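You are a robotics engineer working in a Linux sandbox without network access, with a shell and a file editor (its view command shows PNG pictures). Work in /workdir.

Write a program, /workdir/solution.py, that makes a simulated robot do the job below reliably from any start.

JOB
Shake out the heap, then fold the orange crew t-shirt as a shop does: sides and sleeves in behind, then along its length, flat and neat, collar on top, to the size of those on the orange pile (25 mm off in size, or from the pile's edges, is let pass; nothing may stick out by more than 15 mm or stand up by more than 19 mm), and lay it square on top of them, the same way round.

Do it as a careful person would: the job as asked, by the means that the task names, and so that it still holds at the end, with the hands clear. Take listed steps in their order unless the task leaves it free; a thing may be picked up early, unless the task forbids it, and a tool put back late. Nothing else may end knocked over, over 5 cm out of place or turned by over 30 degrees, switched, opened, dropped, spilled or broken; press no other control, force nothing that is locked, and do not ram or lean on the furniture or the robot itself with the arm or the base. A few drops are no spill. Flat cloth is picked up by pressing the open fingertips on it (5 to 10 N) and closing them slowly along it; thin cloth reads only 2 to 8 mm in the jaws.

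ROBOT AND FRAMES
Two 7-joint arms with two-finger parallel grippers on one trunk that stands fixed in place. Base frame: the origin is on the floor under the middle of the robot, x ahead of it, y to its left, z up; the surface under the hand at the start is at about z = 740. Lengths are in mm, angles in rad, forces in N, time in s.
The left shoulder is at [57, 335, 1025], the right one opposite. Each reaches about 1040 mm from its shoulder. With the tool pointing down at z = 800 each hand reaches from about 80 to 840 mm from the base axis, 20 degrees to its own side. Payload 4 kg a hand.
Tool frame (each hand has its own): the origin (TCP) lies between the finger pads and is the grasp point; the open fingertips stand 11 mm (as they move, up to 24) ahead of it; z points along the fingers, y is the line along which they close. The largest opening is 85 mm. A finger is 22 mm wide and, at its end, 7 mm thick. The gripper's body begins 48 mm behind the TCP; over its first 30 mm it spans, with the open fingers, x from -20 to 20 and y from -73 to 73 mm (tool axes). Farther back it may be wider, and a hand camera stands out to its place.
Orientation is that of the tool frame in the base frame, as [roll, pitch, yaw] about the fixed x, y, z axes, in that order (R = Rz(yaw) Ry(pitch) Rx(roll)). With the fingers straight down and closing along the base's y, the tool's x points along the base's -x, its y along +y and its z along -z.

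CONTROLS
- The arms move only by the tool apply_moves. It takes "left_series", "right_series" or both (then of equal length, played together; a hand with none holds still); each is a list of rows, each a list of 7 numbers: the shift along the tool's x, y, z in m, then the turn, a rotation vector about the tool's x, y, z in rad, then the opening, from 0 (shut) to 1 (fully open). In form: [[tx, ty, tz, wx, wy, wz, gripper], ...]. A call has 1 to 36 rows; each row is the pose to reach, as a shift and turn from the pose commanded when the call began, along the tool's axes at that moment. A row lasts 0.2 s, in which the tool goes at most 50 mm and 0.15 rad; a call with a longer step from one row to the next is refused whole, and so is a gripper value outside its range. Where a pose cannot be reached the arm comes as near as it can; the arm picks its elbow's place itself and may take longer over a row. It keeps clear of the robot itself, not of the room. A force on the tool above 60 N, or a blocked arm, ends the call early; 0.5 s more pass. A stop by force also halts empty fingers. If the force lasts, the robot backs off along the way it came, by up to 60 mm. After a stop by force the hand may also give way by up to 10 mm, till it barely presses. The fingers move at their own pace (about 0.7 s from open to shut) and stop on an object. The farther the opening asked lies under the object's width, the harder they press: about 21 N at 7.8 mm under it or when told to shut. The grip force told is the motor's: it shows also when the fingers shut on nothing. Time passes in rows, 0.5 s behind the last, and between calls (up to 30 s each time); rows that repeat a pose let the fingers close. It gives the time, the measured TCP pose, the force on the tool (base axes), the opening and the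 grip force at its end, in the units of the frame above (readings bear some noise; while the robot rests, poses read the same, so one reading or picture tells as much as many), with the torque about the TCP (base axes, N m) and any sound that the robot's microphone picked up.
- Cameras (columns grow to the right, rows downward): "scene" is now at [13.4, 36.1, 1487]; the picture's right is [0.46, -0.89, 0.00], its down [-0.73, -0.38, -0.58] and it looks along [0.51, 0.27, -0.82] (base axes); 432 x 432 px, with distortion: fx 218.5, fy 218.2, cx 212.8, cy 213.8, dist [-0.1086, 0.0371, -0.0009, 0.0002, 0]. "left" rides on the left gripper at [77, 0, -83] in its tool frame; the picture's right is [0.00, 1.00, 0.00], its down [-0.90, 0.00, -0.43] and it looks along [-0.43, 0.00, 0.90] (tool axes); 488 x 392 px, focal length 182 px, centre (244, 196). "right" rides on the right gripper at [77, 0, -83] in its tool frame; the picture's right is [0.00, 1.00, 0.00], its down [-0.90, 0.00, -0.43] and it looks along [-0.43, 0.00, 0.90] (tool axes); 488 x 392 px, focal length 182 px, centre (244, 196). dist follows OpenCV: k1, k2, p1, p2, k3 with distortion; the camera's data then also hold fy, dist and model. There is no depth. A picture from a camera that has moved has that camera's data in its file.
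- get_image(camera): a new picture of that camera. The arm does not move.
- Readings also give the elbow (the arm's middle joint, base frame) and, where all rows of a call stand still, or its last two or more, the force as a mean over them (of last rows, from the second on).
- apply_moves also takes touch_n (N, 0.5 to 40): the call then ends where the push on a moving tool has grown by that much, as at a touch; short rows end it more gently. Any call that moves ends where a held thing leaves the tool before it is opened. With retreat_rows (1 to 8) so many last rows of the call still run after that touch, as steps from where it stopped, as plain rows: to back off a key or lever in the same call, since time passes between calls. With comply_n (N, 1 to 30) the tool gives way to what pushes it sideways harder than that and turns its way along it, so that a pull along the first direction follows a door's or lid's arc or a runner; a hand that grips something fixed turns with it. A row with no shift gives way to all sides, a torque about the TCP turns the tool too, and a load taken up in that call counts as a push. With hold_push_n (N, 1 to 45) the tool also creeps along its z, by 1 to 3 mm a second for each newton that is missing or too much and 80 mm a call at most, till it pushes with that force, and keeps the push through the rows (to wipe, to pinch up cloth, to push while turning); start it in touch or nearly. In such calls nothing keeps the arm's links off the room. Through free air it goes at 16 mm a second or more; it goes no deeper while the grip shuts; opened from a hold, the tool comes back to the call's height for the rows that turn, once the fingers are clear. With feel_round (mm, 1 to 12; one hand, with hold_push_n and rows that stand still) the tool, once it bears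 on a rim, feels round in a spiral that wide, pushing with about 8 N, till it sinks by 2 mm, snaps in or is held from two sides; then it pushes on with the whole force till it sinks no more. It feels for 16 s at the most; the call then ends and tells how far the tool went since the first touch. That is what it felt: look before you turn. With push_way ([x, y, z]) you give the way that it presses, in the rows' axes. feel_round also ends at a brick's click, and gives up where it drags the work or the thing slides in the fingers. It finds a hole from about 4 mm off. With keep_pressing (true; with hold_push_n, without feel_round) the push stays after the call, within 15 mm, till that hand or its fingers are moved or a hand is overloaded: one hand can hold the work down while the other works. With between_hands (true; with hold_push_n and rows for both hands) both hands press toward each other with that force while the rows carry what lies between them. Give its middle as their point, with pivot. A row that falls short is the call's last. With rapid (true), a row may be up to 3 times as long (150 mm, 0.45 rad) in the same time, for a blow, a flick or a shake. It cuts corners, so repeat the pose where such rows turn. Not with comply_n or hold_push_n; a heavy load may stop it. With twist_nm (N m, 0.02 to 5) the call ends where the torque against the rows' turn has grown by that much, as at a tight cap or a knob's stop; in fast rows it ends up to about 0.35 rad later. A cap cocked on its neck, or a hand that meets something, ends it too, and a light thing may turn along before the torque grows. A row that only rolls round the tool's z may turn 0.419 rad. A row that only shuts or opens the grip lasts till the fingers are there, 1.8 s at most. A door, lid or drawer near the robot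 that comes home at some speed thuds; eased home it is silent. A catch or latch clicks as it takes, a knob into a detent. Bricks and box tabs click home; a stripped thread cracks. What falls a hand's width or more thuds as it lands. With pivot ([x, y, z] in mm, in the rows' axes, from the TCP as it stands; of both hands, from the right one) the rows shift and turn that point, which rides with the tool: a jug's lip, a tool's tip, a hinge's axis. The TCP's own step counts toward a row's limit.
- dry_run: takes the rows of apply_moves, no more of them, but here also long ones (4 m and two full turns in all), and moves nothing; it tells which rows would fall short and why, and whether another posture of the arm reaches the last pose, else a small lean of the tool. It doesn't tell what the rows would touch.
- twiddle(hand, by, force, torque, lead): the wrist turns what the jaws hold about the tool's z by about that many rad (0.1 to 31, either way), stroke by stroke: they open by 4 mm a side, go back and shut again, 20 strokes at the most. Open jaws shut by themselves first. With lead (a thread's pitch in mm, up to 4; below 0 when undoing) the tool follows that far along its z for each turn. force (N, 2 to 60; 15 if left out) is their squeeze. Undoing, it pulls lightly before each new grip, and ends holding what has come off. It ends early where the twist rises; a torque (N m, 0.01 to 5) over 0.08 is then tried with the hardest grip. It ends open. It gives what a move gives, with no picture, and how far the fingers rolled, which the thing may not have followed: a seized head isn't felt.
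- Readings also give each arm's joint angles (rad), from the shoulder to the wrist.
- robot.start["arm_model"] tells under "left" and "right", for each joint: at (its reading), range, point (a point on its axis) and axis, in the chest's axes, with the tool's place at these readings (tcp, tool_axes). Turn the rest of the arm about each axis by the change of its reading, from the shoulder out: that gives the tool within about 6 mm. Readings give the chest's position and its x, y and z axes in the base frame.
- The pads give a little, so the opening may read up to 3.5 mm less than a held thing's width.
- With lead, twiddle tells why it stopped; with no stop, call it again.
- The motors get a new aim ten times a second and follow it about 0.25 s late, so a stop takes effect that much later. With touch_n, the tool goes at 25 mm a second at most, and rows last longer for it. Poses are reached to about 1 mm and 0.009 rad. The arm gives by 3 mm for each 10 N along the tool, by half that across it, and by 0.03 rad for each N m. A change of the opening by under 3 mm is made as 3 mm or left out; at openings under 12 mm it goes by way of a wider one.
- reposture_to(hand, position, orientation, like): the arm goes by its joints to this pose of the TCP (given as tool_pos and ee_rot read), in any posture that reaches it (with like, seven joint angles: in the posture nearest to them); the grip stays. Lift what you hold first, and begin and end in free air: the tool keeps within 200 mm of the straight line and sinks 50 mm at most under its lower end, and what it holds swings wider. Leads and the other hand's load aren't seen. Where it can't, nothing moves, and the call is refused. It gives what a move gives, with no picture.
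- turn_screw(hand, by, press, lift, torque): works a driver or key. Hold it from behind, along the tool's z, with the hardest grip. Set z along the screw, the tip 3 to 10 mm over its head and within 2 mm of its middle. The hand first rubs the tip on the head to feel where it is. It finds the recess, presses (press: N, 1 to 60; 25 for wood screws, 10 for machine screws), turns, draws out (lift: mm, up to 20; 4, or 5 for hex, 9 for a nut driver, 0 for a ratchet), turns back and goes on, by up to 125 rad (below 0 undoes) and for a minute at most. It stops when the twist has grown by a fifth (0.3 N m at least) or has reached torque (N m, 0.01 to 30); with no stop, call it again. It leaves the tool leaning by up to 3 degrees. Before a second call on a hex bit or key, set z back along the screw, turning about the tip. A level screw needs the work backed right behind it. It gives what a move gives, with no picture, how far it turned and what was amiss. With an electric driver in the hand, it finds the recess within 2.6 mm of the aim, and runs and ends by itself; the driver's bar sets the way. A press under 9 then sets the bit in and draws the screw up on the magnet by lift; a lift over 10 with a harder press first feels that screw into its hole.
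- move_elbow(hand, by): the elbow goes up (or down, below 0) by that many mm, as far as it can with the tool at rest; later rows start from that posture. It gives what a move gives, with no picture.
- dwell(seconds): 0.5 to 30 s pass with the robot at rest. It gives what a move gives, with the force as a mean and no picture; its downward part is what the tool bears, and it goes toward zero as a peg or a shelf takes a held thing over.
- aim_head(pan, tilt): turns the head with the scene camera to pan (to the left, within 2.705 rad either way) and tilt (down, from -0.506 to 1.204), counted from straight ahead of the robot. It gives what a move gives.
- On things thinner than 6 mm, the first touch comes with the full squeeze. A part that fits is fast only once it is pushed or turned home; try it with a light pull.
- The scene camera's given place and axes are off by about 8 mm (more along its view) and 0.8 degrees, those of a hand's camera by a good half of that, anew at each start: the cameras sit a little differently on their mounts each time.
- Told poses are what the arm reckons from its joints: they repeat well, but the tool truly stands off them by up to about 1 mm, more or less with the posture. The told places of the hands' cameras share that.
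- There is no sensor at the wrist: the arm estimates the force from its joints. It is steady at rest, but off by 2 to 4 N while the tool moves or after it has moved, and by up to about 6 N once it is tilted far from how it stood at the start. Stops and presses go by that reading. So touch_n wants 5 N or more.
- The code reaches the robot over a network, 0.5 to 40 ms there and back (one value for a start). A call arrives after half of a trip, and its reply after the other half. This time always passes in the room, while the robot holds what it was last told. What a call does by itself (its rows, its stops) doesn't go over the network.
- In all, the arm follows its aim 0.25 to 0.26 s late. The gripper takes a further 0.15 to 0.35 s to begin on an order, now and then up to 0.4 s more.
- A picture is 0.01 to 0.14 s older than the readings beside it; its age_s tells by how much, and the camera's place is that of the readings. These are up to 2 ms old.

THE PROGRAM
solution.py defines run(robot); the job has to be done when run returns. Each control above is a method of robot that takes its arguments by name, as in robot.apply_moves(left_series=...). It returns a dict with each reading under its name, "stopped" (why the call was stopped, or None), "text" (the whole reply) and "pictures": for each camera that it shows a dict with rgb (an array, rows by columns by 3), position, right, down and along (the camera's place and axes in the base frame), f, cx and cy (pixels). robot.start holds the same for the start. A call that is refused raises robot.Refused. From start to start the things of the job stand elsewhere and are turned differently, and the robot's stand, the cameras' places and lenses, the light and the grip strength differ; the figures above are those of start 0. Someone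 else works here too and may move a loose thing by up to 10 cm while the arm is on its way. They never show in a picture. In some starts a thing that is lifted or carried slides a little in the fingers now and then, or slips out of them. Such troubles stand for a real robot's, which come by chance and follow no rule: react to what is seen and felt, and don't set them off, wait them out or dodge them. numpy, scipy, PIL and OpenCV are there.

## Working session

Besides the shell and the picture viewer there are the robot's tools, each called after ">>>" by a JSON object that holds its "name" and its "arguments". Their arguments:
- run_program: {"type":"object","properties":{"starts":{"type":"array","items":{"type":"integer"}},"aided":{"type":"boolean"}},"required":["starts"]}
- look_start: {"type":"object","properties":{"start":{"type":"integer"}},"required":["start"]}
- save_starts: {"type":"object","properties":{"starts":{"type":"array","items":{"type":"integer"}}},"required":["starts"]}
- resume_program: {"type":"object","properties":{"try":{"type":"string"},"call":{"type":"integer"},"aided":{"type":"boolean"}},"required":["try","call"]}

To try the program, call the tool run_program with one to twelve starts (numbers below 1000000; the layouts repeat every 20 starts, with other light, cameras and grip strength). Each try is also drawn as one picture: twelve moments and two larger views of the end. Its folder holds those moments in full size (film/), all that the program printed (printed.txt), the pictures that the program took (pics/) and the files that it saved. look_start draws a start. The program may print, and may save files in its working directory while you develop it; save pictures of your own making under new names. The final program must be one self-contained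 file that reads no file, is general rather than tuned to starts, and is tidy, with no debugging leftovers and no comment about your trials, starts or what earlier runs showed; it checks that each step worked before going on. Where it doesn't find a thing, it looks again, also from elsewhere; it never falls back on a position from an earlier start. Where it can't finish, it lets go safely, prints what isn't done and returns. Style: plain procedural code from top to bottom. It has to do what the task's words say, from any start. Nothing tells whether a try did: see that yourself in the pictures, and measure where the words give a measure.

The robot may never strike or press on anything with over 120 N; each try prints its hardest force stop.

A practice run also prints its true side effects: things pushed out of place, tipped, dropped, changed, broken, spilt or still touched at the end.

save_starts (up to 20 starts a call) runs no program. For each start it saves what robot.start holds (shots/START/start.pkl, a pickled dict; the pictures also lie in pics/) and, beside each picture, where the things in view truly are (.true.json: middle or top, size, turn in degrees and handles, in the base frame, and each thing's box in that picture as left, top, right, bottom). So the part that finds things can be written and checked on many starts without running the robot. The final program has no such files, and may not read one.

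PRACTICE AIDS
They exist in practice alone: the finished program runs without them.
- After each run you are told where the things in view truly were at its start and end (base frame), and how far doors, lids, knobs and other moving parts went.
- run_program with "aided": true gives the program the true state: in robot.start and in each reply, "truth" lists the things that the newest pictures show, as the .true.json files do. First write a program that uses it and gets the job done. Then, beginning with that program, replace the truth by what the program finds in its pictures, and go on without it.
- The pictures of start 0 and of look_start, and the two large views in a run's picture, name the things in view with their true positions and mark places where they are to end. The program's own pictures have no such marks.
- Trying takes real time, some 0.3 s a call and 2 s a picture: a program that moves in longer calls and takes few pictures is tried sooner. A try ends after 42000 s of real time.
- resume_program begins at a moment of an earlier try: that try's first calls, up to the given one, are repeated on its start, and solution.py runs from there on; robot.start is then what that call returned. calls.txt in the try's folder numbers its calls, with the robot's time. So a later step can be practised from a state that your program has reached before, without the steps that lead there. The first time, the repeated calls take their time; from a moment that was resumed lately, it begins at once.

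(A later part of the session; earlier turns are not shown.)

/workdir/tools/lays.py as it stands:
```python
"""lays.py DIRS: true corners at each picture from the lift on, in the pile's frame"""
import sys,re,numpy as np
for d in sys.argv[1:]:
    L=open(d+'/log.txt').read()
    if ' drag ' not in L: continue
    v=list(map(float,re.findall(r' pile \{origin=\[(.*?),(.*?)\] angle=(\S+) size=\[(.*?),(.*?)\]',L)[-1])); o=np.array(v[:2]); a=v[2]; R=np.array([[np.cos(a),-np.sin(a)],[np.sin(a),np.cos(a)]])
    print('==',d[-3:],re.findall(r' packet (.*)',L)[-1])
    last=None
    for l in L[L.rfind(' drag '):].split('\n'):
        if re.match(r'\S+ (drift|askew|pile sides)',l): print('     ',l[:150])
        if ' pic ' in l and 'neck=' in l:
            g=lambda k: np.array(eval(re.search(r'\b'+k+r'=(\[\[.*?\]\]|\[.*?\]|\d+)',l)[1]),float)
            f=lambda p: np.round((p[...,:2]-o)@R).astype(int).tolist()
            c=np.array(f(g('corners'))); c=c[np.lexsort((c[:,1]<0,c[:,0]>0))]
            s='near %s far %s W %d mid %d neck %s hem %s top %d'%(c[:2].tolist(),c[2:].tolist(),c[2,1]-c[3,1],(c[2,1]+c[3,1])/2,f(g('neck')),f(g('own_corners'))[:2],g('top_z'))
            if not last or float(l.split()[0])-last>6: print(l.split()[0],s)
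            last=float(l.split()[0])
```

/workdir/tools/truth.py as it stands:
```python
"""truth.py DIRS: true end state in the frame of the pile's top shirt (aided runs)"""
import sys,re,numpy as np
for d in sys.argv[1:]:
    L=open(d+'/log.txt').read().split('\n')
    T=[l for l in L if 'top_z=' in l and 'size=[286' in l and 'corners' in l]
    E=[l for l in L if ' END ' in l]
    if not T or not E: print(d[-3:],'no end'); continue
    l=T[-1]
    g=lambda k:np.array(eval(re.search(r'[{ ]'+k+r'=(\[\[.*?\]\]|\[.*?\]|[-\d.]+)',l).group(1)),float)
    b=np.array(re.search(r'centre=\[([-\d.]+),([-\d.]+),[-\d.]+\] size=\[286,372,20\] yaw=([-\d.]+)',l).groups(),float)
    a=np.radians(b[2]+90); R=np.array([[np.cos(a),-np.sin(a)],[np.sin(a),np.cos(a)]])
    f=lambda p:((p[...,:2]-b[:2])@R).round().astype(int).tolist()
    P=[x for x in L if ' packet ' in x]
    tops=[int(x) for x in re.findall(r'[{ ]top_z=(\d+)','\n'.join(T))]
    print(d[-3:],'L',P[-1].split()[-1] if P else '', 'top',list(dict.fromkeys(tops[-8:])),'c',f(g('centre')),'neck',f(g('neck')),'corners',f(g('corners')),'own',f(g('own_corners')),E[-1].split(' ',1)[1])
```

```bash
cd /workdir && for d in runs/019_start???; do echo "== $d"; grep -E " (pile|hem|short|packet|drift|askew|SETBACK|END|REFUSED|drag) " $d/log.txt | grep -v "pile sides" | cut -c1-200 | tail -n 14; done
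```

```text
== runs/019_start228
74.8 short {left=-17 right=2.87} -18 [-24,-18,-10,-7.17,-4.80,nan,nan,nan,nan,nan,nan,6.46,1.62,-1.85,-4.28]
77.7 short {left=2.00 right=1.79} 1.50 [-0.97,2.25,4.94,3.06,0.77,-0.66,nan,nan,nan,nan,nan,nan,3.02,3.75,0.37]
92.5 short {left=-3.41 right=-3.62} 11 [-5.36,-5.57,-4.78,-3.89,-2.65,-3.28,-7.09,-12,-11,-11,-8,-4.91,-1.01,2.19,7.01]
95.4 short {left=5.74 right=4.01} 3.99 [2.43,5.92,4.27,4.06,7.62,7.36,6.43,1.88,1.96,0.70,0.86,2.32,4.48,6.76,10]
103.1 hem 3.05 [-112,116] 334 123 -7.03
114.3 short -19 [-9,578] 69 [nan,nan,nan,-23,-22,-22,-20,-17,-16,-14]
117.8 short -12 [-9,544] 69 [nan,nan,nan,nan,-13,-12,-13,-11,-6.68,-3.13]
121.2 short -1.08 [-9,522] 69 [nan,nan,nan,nan,nan,-4.41,-3.65,-1.08,-0.07,3.96]
125.8 pile {origin=[681,-196] angle=0.18 size=[348,269] top=779}
127.7 packet [-130,130] [-134,139] {left=333 right=326} 336
136.8 drag 65
144.1 drift [nan,17] [nan,7.10] 273 337
144.1 askew -5.33 {half=63 stagger=5.98}
166.0 END 5.95 [-3.58,11,21,15]
== runs/019_start229
97.2 short {left=1.68 right=-10} 17 [-1.92,0.80,2.46,4.57,nan,nan,nan,nan,-16,-16,-14,-10,-7.24,-3.33,0.57]
101.0 short {left=0.98 right=1.13} 2.81 [0.33,nan,nan,nan,nan,nan,nan,-0.65,-0.57,-1.80,0.66,1.80,5.07,4.53,0.97]
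107.2 hem 2.73 [-113,107] 341 90 17
118.1 short 9 [20,602] 60 [15,13,10,4.05,2.03,3.15,5.32,9,11,15]
122.9 pile {origin=[620,-315] angle=0.04 size=[345,267] top=779}
125.8 packet [-118,130] [-127,126] {left=345 right=341} 329
136.0 drag 65
145.1 drift [nan,23] [nan,11] 252 369
145.1 askew -19 {half=83 stagger=2.47}
152.8 drift [nan,21] [nan,10] 252 369
152.8 askew -17 {half=83 stagger=-4.32}
159.9 drift [nan,15] [nan,4.06] 252 369
159.9 askew -11 {half=83 stagger=-11}
201.2 END 4.18 [1.12,10,33,25]
== runs/019_start230
6.9 pile {origin=[539,-180] angle=-0.25 size=[347,268] top=779}
71.8 short {left=-1.37 right=8} -2.30 [-5.04,-0.51,1.08,1.43,1.51,0.75,nan,nan,nan,nan,nan,nan,12,12,0.57]
73.6 short {left=-1.89 right=0.88} -1.78 [-4.29,-1.12,-0.10,-0.83,-1.87,nan,nan,nan,nan,nan,nan,nan,4.98,3.08,-6.08]
90.3 short {left=-13 right=-0.98} 8 [-18,-14,-13,-11,-10,-10,-10,-12,-12,-11,-6.64,-0.97,5.01,7.51,6.23]
94.1 short {left=0.68 right=5.97} -4.20 [nan,-1.15,0.04,5.06,7.74,9,7.79,4.91,1.72,1.76,2.49,5.78,7.92,8,2.54]
100.2 hem 2.76 [-111,112] 332 108 4.35
112.9 short -0.26 [3.99,552] 90 [nan,nan,nan,2.15,0.67,-0.49,-1.09,-0.66,-0.52,0.94]
117.8 pile {origin=[539,-180] angle=-0.25 size=[347,267] top=779}
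120.4 packet [-125,135] [-136,137] {left=328 right=336} 338
131.7 drag 65
138.6 drift [nan,1.20] [nan,-3.51] 273 81
138.6 askew 6.23 {half=62 stagger=-2.85}
174.1 END 9 [17,-0.48,8.00,7.44]
== runs/019_start231
68.7 short {left=-2.80 right=2.39} 3.18 [-4.06,-2.06,-2.21,-1.91,-2.60,-5.12,nan,nan,nan,nan,nan,nan,6.34,7.62,-5.39]
83.7 short {left=-10 right=1.06} 7.92 [-14,-11,-10,-8,-6.74,-7.30,-9,-10,-9,-6.43,-3.42,1.01,5.60,9,9]
89.6 hem 6.63 [-99,120] 340 123 -2.80
102.3 short -3.70 [-14,553] 102 [nan,nan,nan,nan,nan,-3.21,-4.28,-5.13,-3.94,-3.54]
107.1 pile {origin=[626,-315] angle=-0.04 size=[349,273] top=779}
109.4 packet [-122,141] [-140,138] {left=327 right=335} 340
120.6 drag 65
130.3 drift [29,10] [42,0.00] 279 323
130.3 askew 21 {half=86 stagger=-5.56}
137.4 drift [35,27] [47,17] 279 323
137.4 askew 15 {half=86 stagger=2.30}
144.7 drift [35,35] [48,25] 279 323
144.7 askew 11 {half=86 stagger=7.98}
183.1 END 6.97 [-4.57,26,28,31]
== runs/019_start232
9.5 pile {origin=[751,-193] angle=-0.17 size=[353,274] top=779}
78.4 short {left=2.73 right=0.43} 1.12 [3.91,4.06,1.92,0.97,-0.69,nan,nan,nan,nan,nan,nan,1.35,3.33,2.49,-12]
96.2 short {left=-11 right=3.37} 2.40 [-14,-12,-12,-7.95,-4.86,-3.62,-5.45,-5.93,-4.84,-2.88,-0.32,3.12,7.69,6.62,7.88]
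99.2 short {left=2.03 right=5.37} 5.36 [nan,0.69,0.94,3.18,4.78,4.14,2.11,-1.57,-1.29,-0.78,1.81,5.40,8,9,10]
105.4 hem -0.52 [-121,106] 330 124 -18
117.4 short -2.27 [-10,573] 69 [nan,nan,9,6.69,4.49,1.20,-2.93,-6.95,-10,-12]
122.6 pile {origin=[751,-194] angle=-0.17 size=[353,274] top=779}
124.7 packet [-128,138] [-140,142] {left=315 right=329} 344
134.7 drag 14
144.4 drift [17,-1.34] [17,-6.42] 282 94
144.4 askew 13 {half=65 stagger=-6.25}
152.9 drift [21,3.91] [21,-1.16] 282 94
152.9 askew 11 {half=65 stagger=-2.72}
190.4 END 9 [0.22,5.13,30,29]
== runs/019_start233
8.1 pile {origin=[674,-323] angle=0.11 size=[350,272] top=779}
74.8 short {left=3.06 right=1.70} -9 [2.40,3.13,3.86,4.88,nan,nan,nan,nan,nan,nan,nan,2.97,0.85,-2.64,-10]
93.5 short {left=-3.39 right=-1.13} 11 [-8.00,-5.94,-3.41,-2.04,-1.75,-4.79,-8,-11,-12,-9,-6.62,-2.91,2.75,5.67,9]
96.5 short {left=5.44 right=9} -1.70 [-3.31,4.47,5.89,9,11,13,8,4.70,6.40,7.27,7.91,10,11,11,10]
98.3 short {left=-1.29 right=3.18} -5.21 [-3.99,-1.55,-0.97,-0.46,4.18,9,6.13,1.99,2.27,1.36,1.83,3.71,3.17,3.56,0.27]
103.7 hem -4.34 [-118,100] 336 108 -7.35
114.7 short 10 [1.50,574] 83 [nan,20,15,14,11,10,11,10,9,8]
119.3 pile {origin=[674,-322] angle=0.11 size=[350,272] top=779}
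121.6 packet [-128,145] [-135,135] {left=326 right=337} 350
132.3 drag 64
143.7 drift [nan,7.29] [nan,-5.01] 270 423
143.7 askew 3.90 {half=86 stagger=-6.14}
180.8 END 6.00 [24,12,18,26]
== runs/019_start234
6.8 pile {origin=[578,-182] angle=-0.18 size=[351,272] top=779}
74.8 short {left=-4.89 right=2.12} 6.23 [-9,-3.49,-4.53,-4.49,-5.24,-7.30,nan,nan,nan,nan,nan,nan,-10,9,4.26]
91.6 short {left=-19 right=-9} 10 [-24,-20,-21,-16,-15,-16,-18,-19,-18,-18,-14,-10,-7.30,0.95,7.21]
94.7 short {left=28 right=1.95} 14 [22,25,26,25,19,12,7.35,2.88,1.71,1.60,0.36,2.16,4.15,3.76,11]
97.7 short {left=5.15 right=5.32} -10 [-0.17,3.85,6.70,12,11,8,9,7.37,4.59,5.64,4.33,3.65,1.44,-4.20,-4.29]
103.3 hem 12 [-113,120] 337 105 15
112.8 short -9 [12,574] 72 [nan,nan,-12,-11,-12,-11,-9,-8,-8,-6.61]
117.9 pile {origin=[578,-182] angle=-0.18 size=[351,272] top=779}
120.4 packet [-126,143] [-139,127] {left=328 right=324} 331
139.1 drag 65
146.9 drift [nan,0.79] [nan,-4.55] 266 107
146.9 askew 1.83 {half=64 stagger=0.10}
181.1 END 7.56 [-4.80,2.50,23,26]
== runs/019_start235
69.4 short {left=-1.60 right=-4.42} -9 [-4.87,-1.89,0.64,1.46,2.47,2.46,2.35,2.12,nan,nan,nan,nan,nan,nan,-9]
83.9 short {left=3.90 right=1.18} 14 [3.12,3.63,2.00,2.06,1.90,-1.42,-6.30,-8,-7.01,-5.63,-2.83,0.77,5.87,8,9]
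87.0 short {left=9 right=3.03} 5.11 [10,7.71,9,6.08,5.92,6.58,4.53,-0.02,-0.11,0.53,2.84,4.60,6.56,5.43,2.14]
88.8 short {left=-0.92 right=1.23} 2.99 [-1.18,-0.53,-0.69,-1.88,-1.38,-2.42,0.30,-0.56,-1.23,-2.15,0.77,3.04,4.60,5.13,0.06]
94.2 hem 4.37 [-106,122] 327 111 12
105.2 short -6.20 [3.31,535] 95 [nan,nan,nan,nan,-7.69,-5.12,-6.11,-6.93,-6.26,-5.60]
111.0 pile {origin=[527,-206] angle=-0.03 size=[361,279] top=779}
113.7 packet [-134,134] [-130,142] {left=328 right=328} 341
123.3 drag 65
130.8 drift [nan,17] [nan,9] 272 218
130.8 askew -13 {half=90 stagger=4.71}
140.3 drift [nan,13] [nan,5.23] 272 218
140.3 askew -9 {half=90 stagger=-0.27}
175.9 END 6.53 [11,13,-3.47,38]
== runs/019_start236
7.7 pile {origin=[547,-243] angle=-0.23 size=[345,266] top=779}
74.5 short {left=7.50 right=13} -4.36 [1.36,7.98,10,10,11,12,13,13,nan,nan,nan,nan,nan,nan,13]
76.1 short {left=0.82 right=3.47} -2.40 [-0.07,1.61,0.82,0.68,2.24,3.52,3.88,4.35,nan,nan,nan,nan,nan,nan,3.55]
92.9 short {left=-0.41 right=-4.30} 11 [-0.17,-1.37,-1.99,-1.16,-2.64,-4.91,-8,-11,-11,-9,-7.46,-3.77,-0.47,3.19,3.15]
96.0 short {left=1.32 right=0.75} 3.41 [0.41,2.61,0.85,0.40,0.98,0.08,0.61,-1.98,-1.06,-0.94,0.76,2.88,2.83,4.69,2.63]
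101.7 hem 5.17 [-108,110] 340 119 -9
113.1 short -21 [-9,562] 95 [nan,nan,nan,nan,nan,-19,-20,-21,-21,-23]
116.5 short -3.81 [-9,524] 95 [nan,nan,nan,nan,nan,-3.67,-3.32,-3.75,-4.04,-4.53]
122.7 pile {origin=[547,-244] angle=-0.23 size=[345,266] top=779}
125.4 packet [-125,126] [-125,133] {left=339 right=343} 323
134.9 drag 65
142.7 drift [nan,1.97] [nan,-4.33] 258 153
142.7 askew 0.39 {half=61 stagger=1.25}
176.9 END 10 [7.81,-0.09,-3.60,6.49]
== runs/019_start237
77.0 short {left=-6.07 right=-3.96} -14 [-10,-6.78,-2.84,-1.08,1.10,2.50,3.56,4.20,nan,nan,nan,nan,nan,-3.47,-12]
78.6 short {left=-5.99 right=-6.01} 3.64 [-9,-5.54,-5.01,-6.78,-7.93,-6.26,-10,-11,-8,nan,nan,nan,nan,nan,-2.33]
95.2 short {left=9 right=15} 9 [4.88,10,5.98,9,11,10,7.27,7.36,7.80,9,11,14,19,17,27]
97.2 short {left=-1.30 right=4.54} -1.04 [-1.68,-1.31,-0.19,-1.70,-0.28,2.79,3.61,4.02,3.92,3.11,3.10,3.74,5.49,6.55,5.69]
102.9 hem 4.89 [-104,110] 331 109 0.96
114.4 short -7.49 [-2.08,574] 65 [nan,nan,nan,-9,-9,-7.03,-7.65,-7.57,-5.31,-4.04]
118.9 pile {origin=[572,-254] angle=0.21 size=[343,265] top=779}
121.7 packet [-121,129] [-126,132] {left=348 right=345} 318
131.5 drag 65
139.4 drift [15,15] [32,3.64] 258 389
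139.4 askew 14 {half=83 stagger=3.50}
146.7 drift [7.14,20] [24,8] 258 389
146.7 askew 7.96 {half=83 stagger=9}
187.9 END 7.72 [-1.23,11,15,24]
== runs/019_start238
6.9 pile {origin=[544,-218] angle=0.10 size=[352,274] top=779}
72.2 SETBACK the shirt did not open flat
140.4 SETBACK the shirt did not open flat
== runs/019_start239
70.9 short {left=-4.65 right=-1.96} -9 [-6.75,-5.31,-3.17,-0.33,0.40,1.12,2.29,2.25,4.32,nan,nan,nan,nan,nan,-4.86]
88.3 short {left=6.98 right=5.26} 11 [3.41,5.28,6.22,6.66,5.64,3.31,0.39,-2.19,-2.86,-0.26,1.05,3.88,9,11,13]
92.0 short {left=3.40 right=6.50} -4.57 [-0.66,0.77,2.91,10,13,11,9,6.04,5.19,3.04,3.88,5.08,5.88,7.65,5.27]
97.7 hem -2.08 [-94,111] 344 99 12
115.6 short 72 [3.04,556] 110 [nan,nan,53,72,76,89,nan,nan,nan,nan]
118.7 short 15 [3.04,646] 110 [-6.36,-1.46,6.03,12,21,48,76,nan,nan,80]
121.7 short 13 [3.04,673] 110 [-16,-13,-11,-1.51,9,40,75,nan,86,50]
125.9 short 15 [3.04,696] 110 [-28,-22,-20,-10,-4.58,25,69,86,62,36]
134.2 pile {origin=[589,-218] angle=0.08 size=[343,266] top=779}
136.8 packet [-87,-10] [-132,136] {left=367 right=349} 325
155.6 drag 65
163.9 drift [nan,0.16] [nan,-9] 268 291
163.9 askew 5.11 {half=83 stagger=30}
197.6 END 16 [36,-0.88,55,87]
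```

```bash
cd /workdir && python3 tools/truth.py runs/019_start??? ; python3 tools/lays.py runs/019_start???; cat tools/pileedge.py; ls tools /tmp/*.py 2>/dev/null
```

```text
228 L 336 top [827, 824] c [0, 4] neck [175, 26] corners [[-149, 126], [-164, -129], [161, -144], [168, 144]] own [[177, 103], [119, -68], [79, 17], [50, -39]] END 5.95 [-3.58,11,21,15]
229 L 329 top [816, 814, 813] c [5, 3] neck [196, 9] corners [[-174, 117], [-151, -126], [189, -139], [137, 155]] own [[123, 65], [124, -79], [127, 31], [83, 16]] END 4.18 [1.12,10,33,25]
230 L 338 top [823, 822, 816] c [-24, 5] neck [169, 3] corners [[-175, -123], [156, -123], [137, 132], [-175, 136]] own [[126, 62], [111, -59], [71, 17], [-1, -9]] END 9 [17,-0.48,8.00,7.44]
231 L 340 top [815, 811] c [12, 6] neck [194, -6] corners [[-157, -130], [163, -149], [169, 166], [-156, 122]] own [[151, 156], [139, -154], [93, -71], [131, 39]] END 6.97 [-4.57,26,28,31]
232 L 344 top [824, 819] c [3, 8] neck [186, 23] corners [[-138, -128], [184, -121], [158, 165], [-171, 121]] own [[129, 82], [131, -94], [92, 29], [81, -19]] END 9 [0.22,5.13,30,29]
233 L 350 top [821, 815] c [-18, 8] neck [170, 7] corners [[-193, 122], [-164, -132], [173, -116], [128, 158]] own [[85, 53], [141, -46], [54, 15], [74, 31]] END 6.00 [24,12,18,26]
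234 L 331 top [817, 816, 814] c [0, 5] neck [182, 16] corners [[-140, -122], [179, -130], [158, 142], [-147, 141]] own [[141, 121], [145, -73], [110, -89], [32, -17]] END 7.56 [-4.80,2.50,23,26]
235 L 341 top [818, 815] c [-19, 8] neck [155, 20] corners [[-181, 135], [-179, -131], [119, -148], [122, 170]] own [[142, 107], [123, -138], [63, 4], [51, 6]] END 6.53 [11,13,-3.47,38]
236 L 323 top [826, 816, 814] c [-21, 5] neck [151, 10] corners [[-170, -120], [144, -124], [139, 130], [-167, 132]] own [[152, 74], [145, -58], [52, 16], [-23, -17]] END 10 [7.81,-0.09,-3.60,6.49]
237 L 318 top [820, 814] c [-6, 1] neck [173, 4] corners [[-154, 127], [-170, -120], [166, -131], [158, 161]] own [[169, 144], [124, -94], [88, 5], [50, -45]] END 7.72 [-1.23,11,15,24]
238 no end
239 L 325 top [829, 822] c [25, 59] neck [180, 114] corners [[-135, 148], [-202, -113], [251, -58], [145, 238]] own [[165, 4], [-199, -93], [248, -33], [122, 172]] END 16 [36,-0.88,55,87]
== 228 [-130,130] [-134,139] {left=333 right=326} 336
144.1 near [[-143, 114], [-159, -128]] far [[171, 141], [162, -148]] W 289 mid -3 neck [180, 22] hem [[181, 99], [120, -71]] top 832
      144.1 pile sides [[nan,nan,nan,nan,nan,nan,nan,nan,nan,nan,nan],[10,10,10,10,10,9,8,7.29,6.33,5.95,6.34]]
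      144.1 drift [nan,17] [nan,7.10] 273 337
      144.1 askew -5.33 {half=63 stagger=5.98}
152.0 near [[-148, 120], [-162, -131]] far [[171, 141], [163, -149]] W 290 mid -4 neck [179, 22] hem [[181, 99], [120, -71]] top 827
163.9 near [[-146, 124], [-162, -131]] far [[171, 141], [163, -148]] W 289 mid -3 neck [178, 23] hem [[180, 99], [121, -71]] top 824
== 229 [-118,130] [-127,126] {left=345 right=341} 329
145.1 near [[-156, 113], [-162, -118]] far [[151, 134], [178, -154]] W 288 mid -10 neck [195, -19] hem [[128, 50], [101, -78]] top 826
      145.1 pile sides [[nan,nan,nan,nan,nan,nan,nan,nan,nan,nan,nan],[28,29,29,29,30,31,31,31,31,31,31]]
      145.1 drift [nan,23] [nan,11] 252 369
      145.1 askew -19 {half=83 stagger=2.47}
152.8 near [[-162, 113], [-150, -123]] far [[145, 144], [183, -154]] W 298 mid -5 neck [196, -6] hem [[126, 59], [115, -77]] top 826
      152.8 pile sides [[nan,nan,nan,nan,nan,nan,nan,nan,nan,nan,nan],[27,28,28,29,29,30,30,30,30,30,30]]
      152.8 drift [nan,21] [nan,10] 252 369
      152.8 askew -17 {half=83 stagger=-4.32}
159.9 near [[-169, 113], [-144, -123]] far [[134, 159], [189, -136]] W 295 mid 11 neck [196, 13] hem [[121, 67], [122, -76]] top 825
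      159.9 pile sides [[nan,nan,nan,nan,nan,nan,nan,nan,nan,nan,23],[23,23,23,23,23,24,24,24,24,24,24]]
      159.9 drift [nan,15] [nan,4.06] 252 369
      159.9 askew -11 {half=83 stagger=-11}
167.7 near [[-179, 114], [-151, -126]] far [[134, 159], [190, -136]] W 295 mid 11 neck [196, 13] hem [[121, 67], [122, -76]] top 816
182.4 near [[-175, 116], [-150, -127]] far [[134, 159], [190, -136]] W 295 mid 11 neck [195, 12] hem [[121, 67], [124, -76]] top 814
198.9 near [[-176, 116], [-150, -127]] far [[134, 158], [190, -136]] W 294 mid 11 neck [195, 12] hem [[121, 67], [124, -76]] top 813
== 230 [-125,135] [-136,137] {left=328 right=336} 338
138.6 near [[-150, 115], [-150, -124]] far [[169, 110], [170, -127]] W 237 mid -8 neck [182, 2] hem [[134, 61], [111, -58]] top 831
      138.6 pile sides [[nan,nan,nan,nan,nan,nan,nan,nan,nan,nan,nan],[nan,nan,nan,3.29,3.91,4.07,4.08,4.12,3.98,3.89,3.73]]
      138.6 drift [nan,1.20] [nan,-3.51] 273 81
      138.6 askew 6.23 {half=62 stagger=-2.85}
145.4 near [[-173, 121], [-166, -131]] far [[140, 131], [165, -121]] W 252 mid 5 neck [175, 3] hem [[135, 61], [110, -59]] top 823
156.8 near [[-172, 120], [-165, -131]] far [[140, 130], [166, -123]] W 253 mid 3 neck [175, 3] hem [[133, 61], [119, -59]] top 822
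170.7 near [[-171, 129], [-165, -131]] far [[141, 132], [166, -123]] W 255 mid 4 neck [176, 4] hem [[132, 62], [119, -59]] top 816
== 231 [-122,141] [-140,138] {left=327 right=335} 340
130.3 near [[-152, 127], [-148, -127]] far [[148, 172], [176, -129]] W 301 mid 21 neck [187, 19] hem [[141, 143], [150, -104]] top 821
      130.3 pile sides [[41,43,45,47,47,45,42,39,35,33,32],[65,65,63,64,69,2.89,3.23,3.63,4.27,4.57,4.67]]
      130.3 drift [29,10] [42,0.00] 279 323
      130.3 askew 21 {half=86 stagger=-5.56}
137.4 near [[-143, 128], [-155, -127]] far [[155, 171], [169, -141]] W 312 mid 15 neck [191, 4] hem [[142, 155], [145, -146]] top 818
      137.4 pile sides [[44,46,47,48,48,49,50,51,50,46,42],[64,63,62,64,69,20,21,21,22,22,22]]
      137.4 drift [35,27] [47,17] 279 323
      137.4 askew 15 {half=86 stagger=2.30}
144.7 near [[-137, 129], [-160, -128]] far [[167, 164], [162, -152]] W 316 mid 6 neck [192, -8] hem [[148, 154], [138, -156]] top 818
      144.7 pile sides [[40,42,44,46,48,49,50,51,51,48,42],[64,64,62,64,69,28,29,29,29,29,30]]
      144.7 drift [35,35] [48,25] 279 323
      144.7 askew 11 {half=86 stagger=7.98}
155.1 near [[-160, 117], [-162, -130]] far [[167, 164], [162, -152]] W 316 mid 6 neck [192, -8] hem [[148, 154], [139, -156]] top 815
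167.3 near [[-158, 117], [-159, -131]] far [[167, 164], [162, -152]] W 316 mid 6 neck [192, -8] hem [[148, 154], [138, -156]] top 815
180.7 near [[-159, 118], [-158, -133]] far [[167, 164], [162, -152]] W 316 mid 6 neck [192, -8] hem [[148, 154], [138, -157]] top 811
== 232 [-128,138] [-140,142] {left=315 right=329} 344
144.4 near [[-175, 110], [-139, -134]] far [[156, 157], [187, -117]] W 274 mid 20 neck [178, 16] hem [[118, 85], [121, -80]] top 830
      144.4 pile sides [[3.58,4.77,5.95,7.61,9,11,12,14,15,15,16],[9,9,9,9,9,9,9,9,9,9,10]]
      144.4 drift [17,-1.34] [17,-6.42] 282 94
      144.4 askew 13 {half=65 stagger=-6.25}
152.9 near [[-171, 110], [-147, -133]] far [[156, 157], [179, -129]] W 286 mid 14 neck [182, 14] hem [[124, 73], [127, -101]] top 824
      152.9 pile sides [[6.94,8,10,11,13,15,17,18,18,19,19],[15,15,15,15,15,14,14,14,14,14,14]]
      152.9 drift [21,3.91] [21,-1.16] 282 94
      152.9 askew 11 {half=65 stagger=-2.72}
161.3 near [[-177, 112], [-144, -134]] far [[156, 157], [180, -130]] W 287 mid 13 neck [182, 14] hem [[124, 73], [127, -101]] top 824
173.8 near [[-176, 112], [-142, -134]] far [[156, 157], [179, -129]] W 286 mid 14 neck [182, 14] hem [[125, 73], [127, -101]] top 819
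187.2 near [[-174, 115], [-142, -134]] far [[155, 157], [179, -129]] W 286 mid 14 neck [182, 15] hem [[125, 74], [127, -101]] top 819
== 233 [-128,145] [-135,135] {left=326 right=337} 350
143.7 near [[-169, 122], [-153, -130]] far [[128, 156], [179, -115]] W 271 mid 20 neck [173, 8] hem [[89, 53], [145, -46]] top 826
      143.7 pile sides [[nan,nan,nan,nan,nan,nan,nan,nan,nan,23,22],[14,13,12,11,11,10,9,8,7.88,7.60,7.59]]
      143.7 drift [nan,7.29] [nan,-5.01] 270 423
      143.7 askew 3.90 {half=86 stagger=-6.14}
152.4 near [[-192, 118], [-161, -135]] far [[128, 156], [179, -115]] W 271 mid 20 neck [173, 7] hem [[90, 52], [145, -46]] top 821
167.2 near [[-191, 118], [-160, -135]] far [[129, 157], [177, -116]] W 273 mid 20 neck [173, 7] hem [[87, 53], [145, -46]] top 815
178.7 near [[-191, 118], [-160, -136]] far [[129, 157], [177, -116]] W 273 mid 20 neck [173, 7] hem [[87, 52], [145, -46]] top 815
== 234 [-126,143] [-139,127] {left=328 right=324} 331
146.9 near [[-143, 121], [-144, -124]] far [[160, 129], [171, -140]] W 269 mid -5 neck [176, 12] hem [[133, 116], [139, -78]] top 834
      146.9 pile sides [[nan,nan,nan,nan,nan,nan,nan,nan,nan,nan,nan],[nan,nan,nan,nan,9,10,10,10,10,10,10]]
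      146.9 drift [nan,0.79] [nan,-4.55] 266 107
      146.9 askew 1.83 {half=64 stagger=0.10}
154.2 near [[-157, 131], [-149, -130]] far [[160, 129], [169, -141]] W 270 mid -6 neck [175, 10] hem [[132, 116], [139, -78]] top 817
168.7 near [[-155, 133], [-148, -131]] far [[150, 136], [169, -141]] W 277 mid -2 neck [175, 10] hem [[133, 116], [139, -78]] top 816
178.8 near [[-154, 134], [-146, -129]] far [[150, 136], [173, -135]] W 271 mid 0 neck [175, 10] hem [[133, 116], [138, -79]] top 814
== 235 [-134,134] [-130,142] {left=328 right=328} 341
130.8 near [[-145, 129], [-154, -123]] far [[131, 168], [153, -120]] W 288 mid 24 neck [162, 14] hem [[153, 102], [117, -136]] top 829
      130.8 pile sides [[nan,nan,nan,nan,nan,nan,nan,nan,nan,nan,nan],[1.30,1.91,2.48,2.52,2.57,2.38,1.78,0.57,-0.07,-0.35,-0.36]]
      130.8 drift [nan,17] [nan,9] 272 218
      130.8 askew -13 {half=90 stagger=4.71}
140.3 near [[-153, 128], [-148, -123]] far [[130, 174], [153, -113]] W 287 mid 30 neck [163, 29] hem [[145, 114], [132, -130]] top 829
      140.3 pile sides [[nan,nan,nan,nan,nan,nan,nan,nan,nan,nan,nan],[-1.56,-1.86,-1.98,-2.47,-3.17,-3.83,-3.89,-3.56,-1.58,0.52,0.70]]
      140.3 drift [nan,13] [nan,5.23] 272 218
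      140.3 askew -9 {half=90 stagger=-0.27}
146.8 near [[-179, 137], [-176, -126]] far [[129, 170], [126, -140]] W 310 mid 15 neck [156, 26] hem [[144, 113], [132, -130]] top 818
160.2 near [[-179, 137], [-175, -128]] far [[123, 176], [125, -141]] W 317 mid 17 neck [157, 26] hem [[144, 113], [131, -130]] top 815
173.3 near [[-180, 137], [-174, -129]] far [[123, 176], [123, -142]] W 318 mid 17 neck [157, 26] hem [[144, 113], [128, -132]] top 815
== 236 [-125,126] [-125,133] {left=339 right=343} 323
142.7 near [[-136, 121], [-145, -120]] far [[147, 131], [156, -128]] W 259 mid 1 neck [162, 8] hem [[159, 74], [154, -57]] top 831
      142.7 pile sides [[nan,nan,nan,nan,nan,nan,nan,nan,nan,nan,nan],[nan,nan,nan,9,9,9,8,8.00,7.55,7.16,6.81]]
      142.7 drift [nan,1.97] [nan,-4.33] 258 153
      142.7 askew 0.39 {half=61 stagger=1.25}
148.8 near [[-165, 118], [-161, -126]] far [[147, 130], [156, -125]] W 255 mid 2 neck [160, 10] hem [[160, 75], [155, -57]] top 826
162.2 near [[-164, 123], [-160, -126]] far [[145, 131], [155, -124]] W 255 mid 3 neck [160, 11] hem [[159, 75], [155, -57]] top 816
174.5 near [[-161, 127], [-159, -125]] far [[145, 131], [155, -123]] W 254 mid 4 neck [160, 11] hem [[159, 75], [155, -57]] top 814
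== 237 [-121,129] [-126,132] {left=348 right=345} 318
139.4 near [[-146, 127], [-148, -123]] far [[153, 166], [168, -134]] W 300 mid 16 neck [175, 13] hem [[165, 149], [131, -100]] top 829
      139.4 pile sides [[36,39,39,41,43,45,45,47,48,50,51],[4.26,4.18,3.88,3.11,2.17,1.17,1.33,1.96,2.30,2.55,2.50]]
      139.4 drift [15,15] [32,3.64] 258 389
      139.4 askew 14 {half=83 stagger=3.50}
146.7 near [[-141, 127], [-153, -123]] far [[162, 163], [171, -132]] W 295 mid 15 neck [177, 4] hem [[172, 145], [131, -95]] top 829
      146.7 pile sides [[32,32,32,33,35,37,38,39,41,44,45],[6.17,6.44,6.91,7.10,7.20,7.26,7.54,7.34,7.52,7.31,7.22]]
      146.7 drift [7.14,20] [24,8] 258 389
      146.7 askew 7.96 {half=83 stagger=9}
158.6 near [[-149, 126], [-167, -119]] far [[162, 162], [172, -132]] W 294 mid 15 neck [177, 4] hem [[173, 144], [131, -95]] top 820
170.9 near [[-149, 126], [-165, -119]] far [[162, 162], [171, -130]] W 292 mid 16 neck [177, 5] hem [[173, 145], [129, -93]] top 820
184.2 near [[-150, 128], [-165, -119]] far [[162, 162], [171, -130]] W 292 mid 16 neck [177, 5] hem [[173, 145], [128, -93]] top 814
== 239 [-87,-10] [-132,136] {left=367 right=349} 325
163.9 near [[-119, 132], [-163, -119]] far [[156, 232], [261, -61]] W 293 mid 85 neck [190, 111] hem [[175, 0], [-166, -100]] top 842
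      163.9 pile sides [[nan,nan,nan,nan,nan,nan,nan,nan,nan,nan,nan],[3.74,4.54,4.92,5.38,5.41,5.00,5.00,4.96,4.89,4.64,4.83]]
      163.9 drift [nan,0.16] [nan,-9] 268 291
      163.9 askew 5.11 {half=83 stagger=30}
170.8 near [[-127, 140], [-201, -119]] far [[153, 235], [261, -61]] W 296 mid 87 neck [190, 111] hem [[175, 0], [-189, -102]] top 829
182.3 near [[-127, 141], [-191, -119]] far [[153, 235], [261, -61]] W 296 mid 87 neck [189, 110] hem [[175, 0], [-189, -99]] top 822
195.1 near [[-126, 143], [-191, -119]] far [[153, 235], [261, -61]] W 296 mid 87 neck [188, 110] hem [[175, 0], [-189, -99]] top 822
"""pileedge.py NAME WHO DIRS: the pile's side edges as the head camera sees them"""
import sys,re,glob,json,os,cv2,numpy as np
ds=[os.path.abspath(d) for d in sys.argv[3:]]; os.chdir('/tmp/w1'); sys.path[:0]=['/workdir','/workdir/tools']
import solution as S, fitv
from stage import pics
ims=[]
for d in ds:
    P=pics(d); sc=[(f,w,l) for f,w,l in P if 'scene' in f]; arms=json.load(open(d+'/arms.json')); L=open(d+'/log.txt').read()
    if ' drag ' not in L: continue
    v=list(map(float,re.findall(r' pile \{origin=\[(.*?),(.*?)\] angle=(\S+) size=\[(.*?),(.*?)\]',L)[-1])); pile=S.state['pile']={'origin':np.array(v[:2]),'angle':v[2],'size':np.array(v[3:]),'top':779}
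    ch=np.array(eval(re.search(r' head (\[.*?\])',L)[1]),float); out=d[-3:]
    ks=[k for k,(f,w,l) in enumerate(sc) if re.match('lift_onto_pile|lay_on',w)]
    k=ks[int(sys.argv[2])]; f=sc[k][0]
    p=fitv.load(f,'scene'); p['position']=p['position']+8*ch[:3]
    for a in ('right','down','along'): p[a]=S.rotation(0.012*ch[3:])@p[a]
    S.state['reply']=arms[k]
    im=cv2.resize(np.ascontiguousarray(p['rgb'][...,::-1]),None,fx=2,fy=2,interpolation=cv2.INTER_CUBIC)
    for side in (1,-1):
        rim=S.placed(pile,np.linspace([20,side*v[4]/2],[130,side*v[4]/2],12))
        g=S.edge_gaps(p,rim,np.tile(side*S.heading(pile['angle']+np.pi/2),(12,1)),779,60)
        out+=' | '+' '.join('%3.0f'%x for x in g)
        for u,w in zip(*S.pixels(p,S.at_height(rim,779))): cv2.circle(im,(int(2*u+.5),int(2*w+.5)),1,(255,255,0),-1)
    print(out); im=im[250:750,464:]; cv2.putText(im,d[-3:],(3,14),0,.5,(255,255,255)); ims.append(im)
N=int(os.environ.get('N',4)); ims+=[0*ims[0]]*(-len(ims)%N)
cv2.imwrite('/workdir/view/%s.png'%sys.argv[1],np.vstack([np.hstack(ims[k:k+N]) for k in range(0,len(ims),N)]))
/tmp/a.py
/tmp/air.py
/tmp/e.py
/tmp/e1.py
/tmp/e2.py
/tmp/e3.py
/tmp/f1.py
/tmp/ff.py
/tmp/flap.py
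/tmp/ink.py
/tmp/k.py
/tmp/k2.py
/tmp/mk.py
/tmp/p1.py
/tmp/p2.py
/tmp/pat.py
/tmp/s1.py
/tmp/sol_1616.py
/tmp/sol_1756.py
/tmp/sol_1790.py
/tmp/sol_1823.py
/tmp/sol_3472.py
/tmp/sol_3976.py
/tmp/sol_4058.py
/tmp/sol_4922.py
/tmp/sol_5418.py
/tmp/sol_5580.py
/tmp/sol_5623.py
/tmp/sol_5856.py
/tmp/sol_5922.py
/tmp/sol_6836.py
/tmp/t1.py
/tmp/t2.py
/tmp/t3.py
/tmp/t4.py
/tmp/t5.py
/tmp/t6.py
/tmp/th.py
/tmp/th2.py
/tmp/v.py

tools:
bumpt.py
clr.py
corner.py
corners.py
crop.py
ed.py
endv.py
ff.py
fitv.py
flap.py
flaps.py
flapv.py
grip.py
hang.py
hmap.py
lays.py
lenfold.py
looks.py
overlay.py
pileedge.py
seq.py
sheet.py
sides.py
stage.py
t1.py
t2.py
t3.py
t4.py
t5.py
tops.py
truebox.py
truth.py
vz.py
zoom.py
```

```bash
cd /workdir && cat /tmp/t6.py; ls -t /tmp/*.py | head -5; cat tools/ed.py; cat tools/truth.py tools/lays.py
```

```text
import sys,os; sys.path.insert(0,'/workdir/sim')
from pins import *
from multiprocessing import Pool
C=250
REG={'A':dict(B=8e-6),'G':dict(B=8e-6,sq=1,h=25.5),'Gs':dict(B=3e-6,sq=1,h=28.4),'F':dict(B=8e-6,h=17.)}
def arc(s,pairs,k=.8,n=8,z1=764,r=16):
    P={h:s.grab(h,p,r) for h,(p,q) in pairs.items()}
    for t in np.linspace(0,np.pi,n+1)[1:]:
        s.move(300,**{h:np.r_[P[h][:2]+(np.array(q)-P[h][:2])*(1-np.cos(t))/2,P[h][2]+t/np.pi*(z1-P[h][2])+k*np.linalg.norm(q-P[h][:2])/2*np.sin(t)] for h,(p,q) in pairs.items()})
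    s.wait(.3); s.drop(); s.wait(.5)
def strip(R,line=152):
    s=Sim(**REG[R]); f=f'/tmp/strip{R}{line}.npy'
    if os.path.exists(f): s.c.x[:]=np.load(f); return s
    s.c.flat(np.array([590,C]),np.pi,-1); s.wait(.3); X0=s.X.copy()
    def pair(u,v):
        i=s.node(u,v); q=X0[i,:2].copy(); sg=np.sign(q[1]-C); q[1]=C+sg*(2*line-abs(q[1]-C)); return s.X[i],q
    for sg in (1,-1):
        for p in ((sg*345,500),(sg*245,15)): arc(s,{'a':pair(*p)},.65)
    np.save(f,s.c.x); return s
def two(s,sp,x,y,z,w=128): s.move(sp,l=(x,y+w,z),r=(x,y-w,z))
def hmap(s,c,size=500,px=280,txt=''):
    X=s.X; m=np.zeros((px,px),np.float32); P=np.c_[px/2-(X[:,1]-c[1])*px/size,px/2-(X[:,0]-c[0])*px/size]; z=X[s.c.tr][:,:,2].mean(1)
    for t in np.argsort(z): cv2.fillConvexPoly(m,np.round(P[s.c.tr[t]]).astype(np.int32),float(z[t]))
    base=779 if s.pile and abs(c[1]-s.pile[1])<100 else 740
    im=cv2.applyColorMap(np.clip((m-base)/60*255,0,255).astype(np.uint8),cv2.COLORMAP_TURBO)[...,::-1].copy(); im[m==0]=128
    cv2.putText(im,txt+' med %.0f max %.0f'%(np.median(m[m>0])-base,m.max()-base),(2,12),0,.42,(255,255,0)); s.ims.append(im)
def pre(R):
    s=strip(R); s.top(c=(590,C),size=750,px=280,txt=R+' %d'%s.c.nc); hmap(s,(590,C),750); return s.ims
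if __name__=='__main__': sheet(sum(Pool(2).map(pre,list(REG),1),[]),4,'a')
/tmp/e2.py
/tmp/e1.py
/tmp/e3.py
/tmp/th2.py
/tmp/th.py
import re
def sub(path, old, new, count=1):
    s=open(path).read()
    assert s.count(old)>=1, (path, old[:60])
    open(path,'w').write(s.replace(old,new,count))
def replace_def(path, name, new):
    s=open(path).read()
    m=re.search(r'^def %s\(.*?(?=^\n\n\S|\Z)'%name, s, re.S|re.M)
    assert m,(path,name)
    open(path,'w').write(s[:m.start()]+new+s[m.end():] if new else s[:m.start()]+s[m.end()+2:])
"""truth.py DIRS: true end state in the frame of the pile's top shirt (aided runs)"""
import sys,re,numpy as np
for d in sys.argv[1:]:
    L=open(d+'/log.txt').read().split('\n')
    T=[l for l in L if 'top_z=' in l and 'size=[286' in l and 'corners' in l]
    E=[l for l in L if ' END ' in l]
    if not T or not E: print(d[-3:],'no end'); continue
    l=T[-1]
    g=lambda k:np.array(eval(re.search(r'[{ ]'+k+r'=(\[\[.*?\]\]|\[.*?\]|[-\d.]+)',l).group(1)),float)
    b=np.array(re.search(r'centre=\[([-\d.]+),([-\d.]+),[-\d.]+\] size=\[286,372,20\] yaw=([-\d.]+)',l).groups(),float)
    a=np.radians(b[2]+90); R=np.array([[np.cos(a),-np.sin(a)],[np.sin(a),np.cos(a)]])
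    f=lambda p:((p[...,:2]-b[:2])@R).round().astype(int).tolist()
    P=[x for x in L if ' packet ' in x]
    tops=[int(x) for x in re.findall(r'[{ ]top_z=(\d+)','\n'.join(T))]
    print(d[-3:],'L',P[-1].split()[-1] if P else '', 'top',list(dict.fromkeys(tops[-8:])),'c',f(g('centre')),'neck',f(g('neck')),'corners',f(g('corners')),'own',f(g('own_corners')),E[-1].split(' ',1)[1])
"""lays.py DIRS: true corners at each picture from the lift on, in the pile's frame"""
import sys,re,numpy as np
for d in sys.argv[1:]:
    L=open(d+'/log.txt').read()
    if ' drag ' not in L: continue
    v=list(map(float,re.findall(r' pile \{origin=\[(.*?),(.*?)\] angle=(\S+) size=\[(.*?),(.*?)\]',L)[-1])); o=np.array(v[:2]); a=v[2]; R=np.array([[np.cos(a),-np.sin(a)],[np.sin(a),np.cos(a)]])
    print('==',d[-3:],re.findall(r' packet (.*)',L)[-1])
    last=None
    for l in L[L.rfind(' drag '):].split('\n'):
        if re.match(r'\S+ (drift|askew|pile sides)',l): print('     ',l[:150])
        if ' pic ' in l and 'neck=' in l:
            g=lambda k: np.array(eval(re.search(r'\b'+k+r'=(\[\[.*?\]\]|\[.*?\]|\d+)',l)[1]),float)
            f=lambda p: np.round((p[...,:2]-o)@R).astype(int).tolist()
            c=np.array(f(g('corners'))); c=c[np.lexsort((c[:,1]<0,c[:,0]>0))]
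            s='near %s far %s W %d mid %d neck %s hem %s top %d'%(c[:2].tolist(),c[2:].tolist(),c[2,1]-c[3,1],(c[2,1]+c[3,1])/2,f(g('neck')),f(g('own_corners'))[:2],g('top_z'))
            if not last or float(l.split()[0])-last>6: print(l.split()[0],s)
            last=float(l.split()[0])
```

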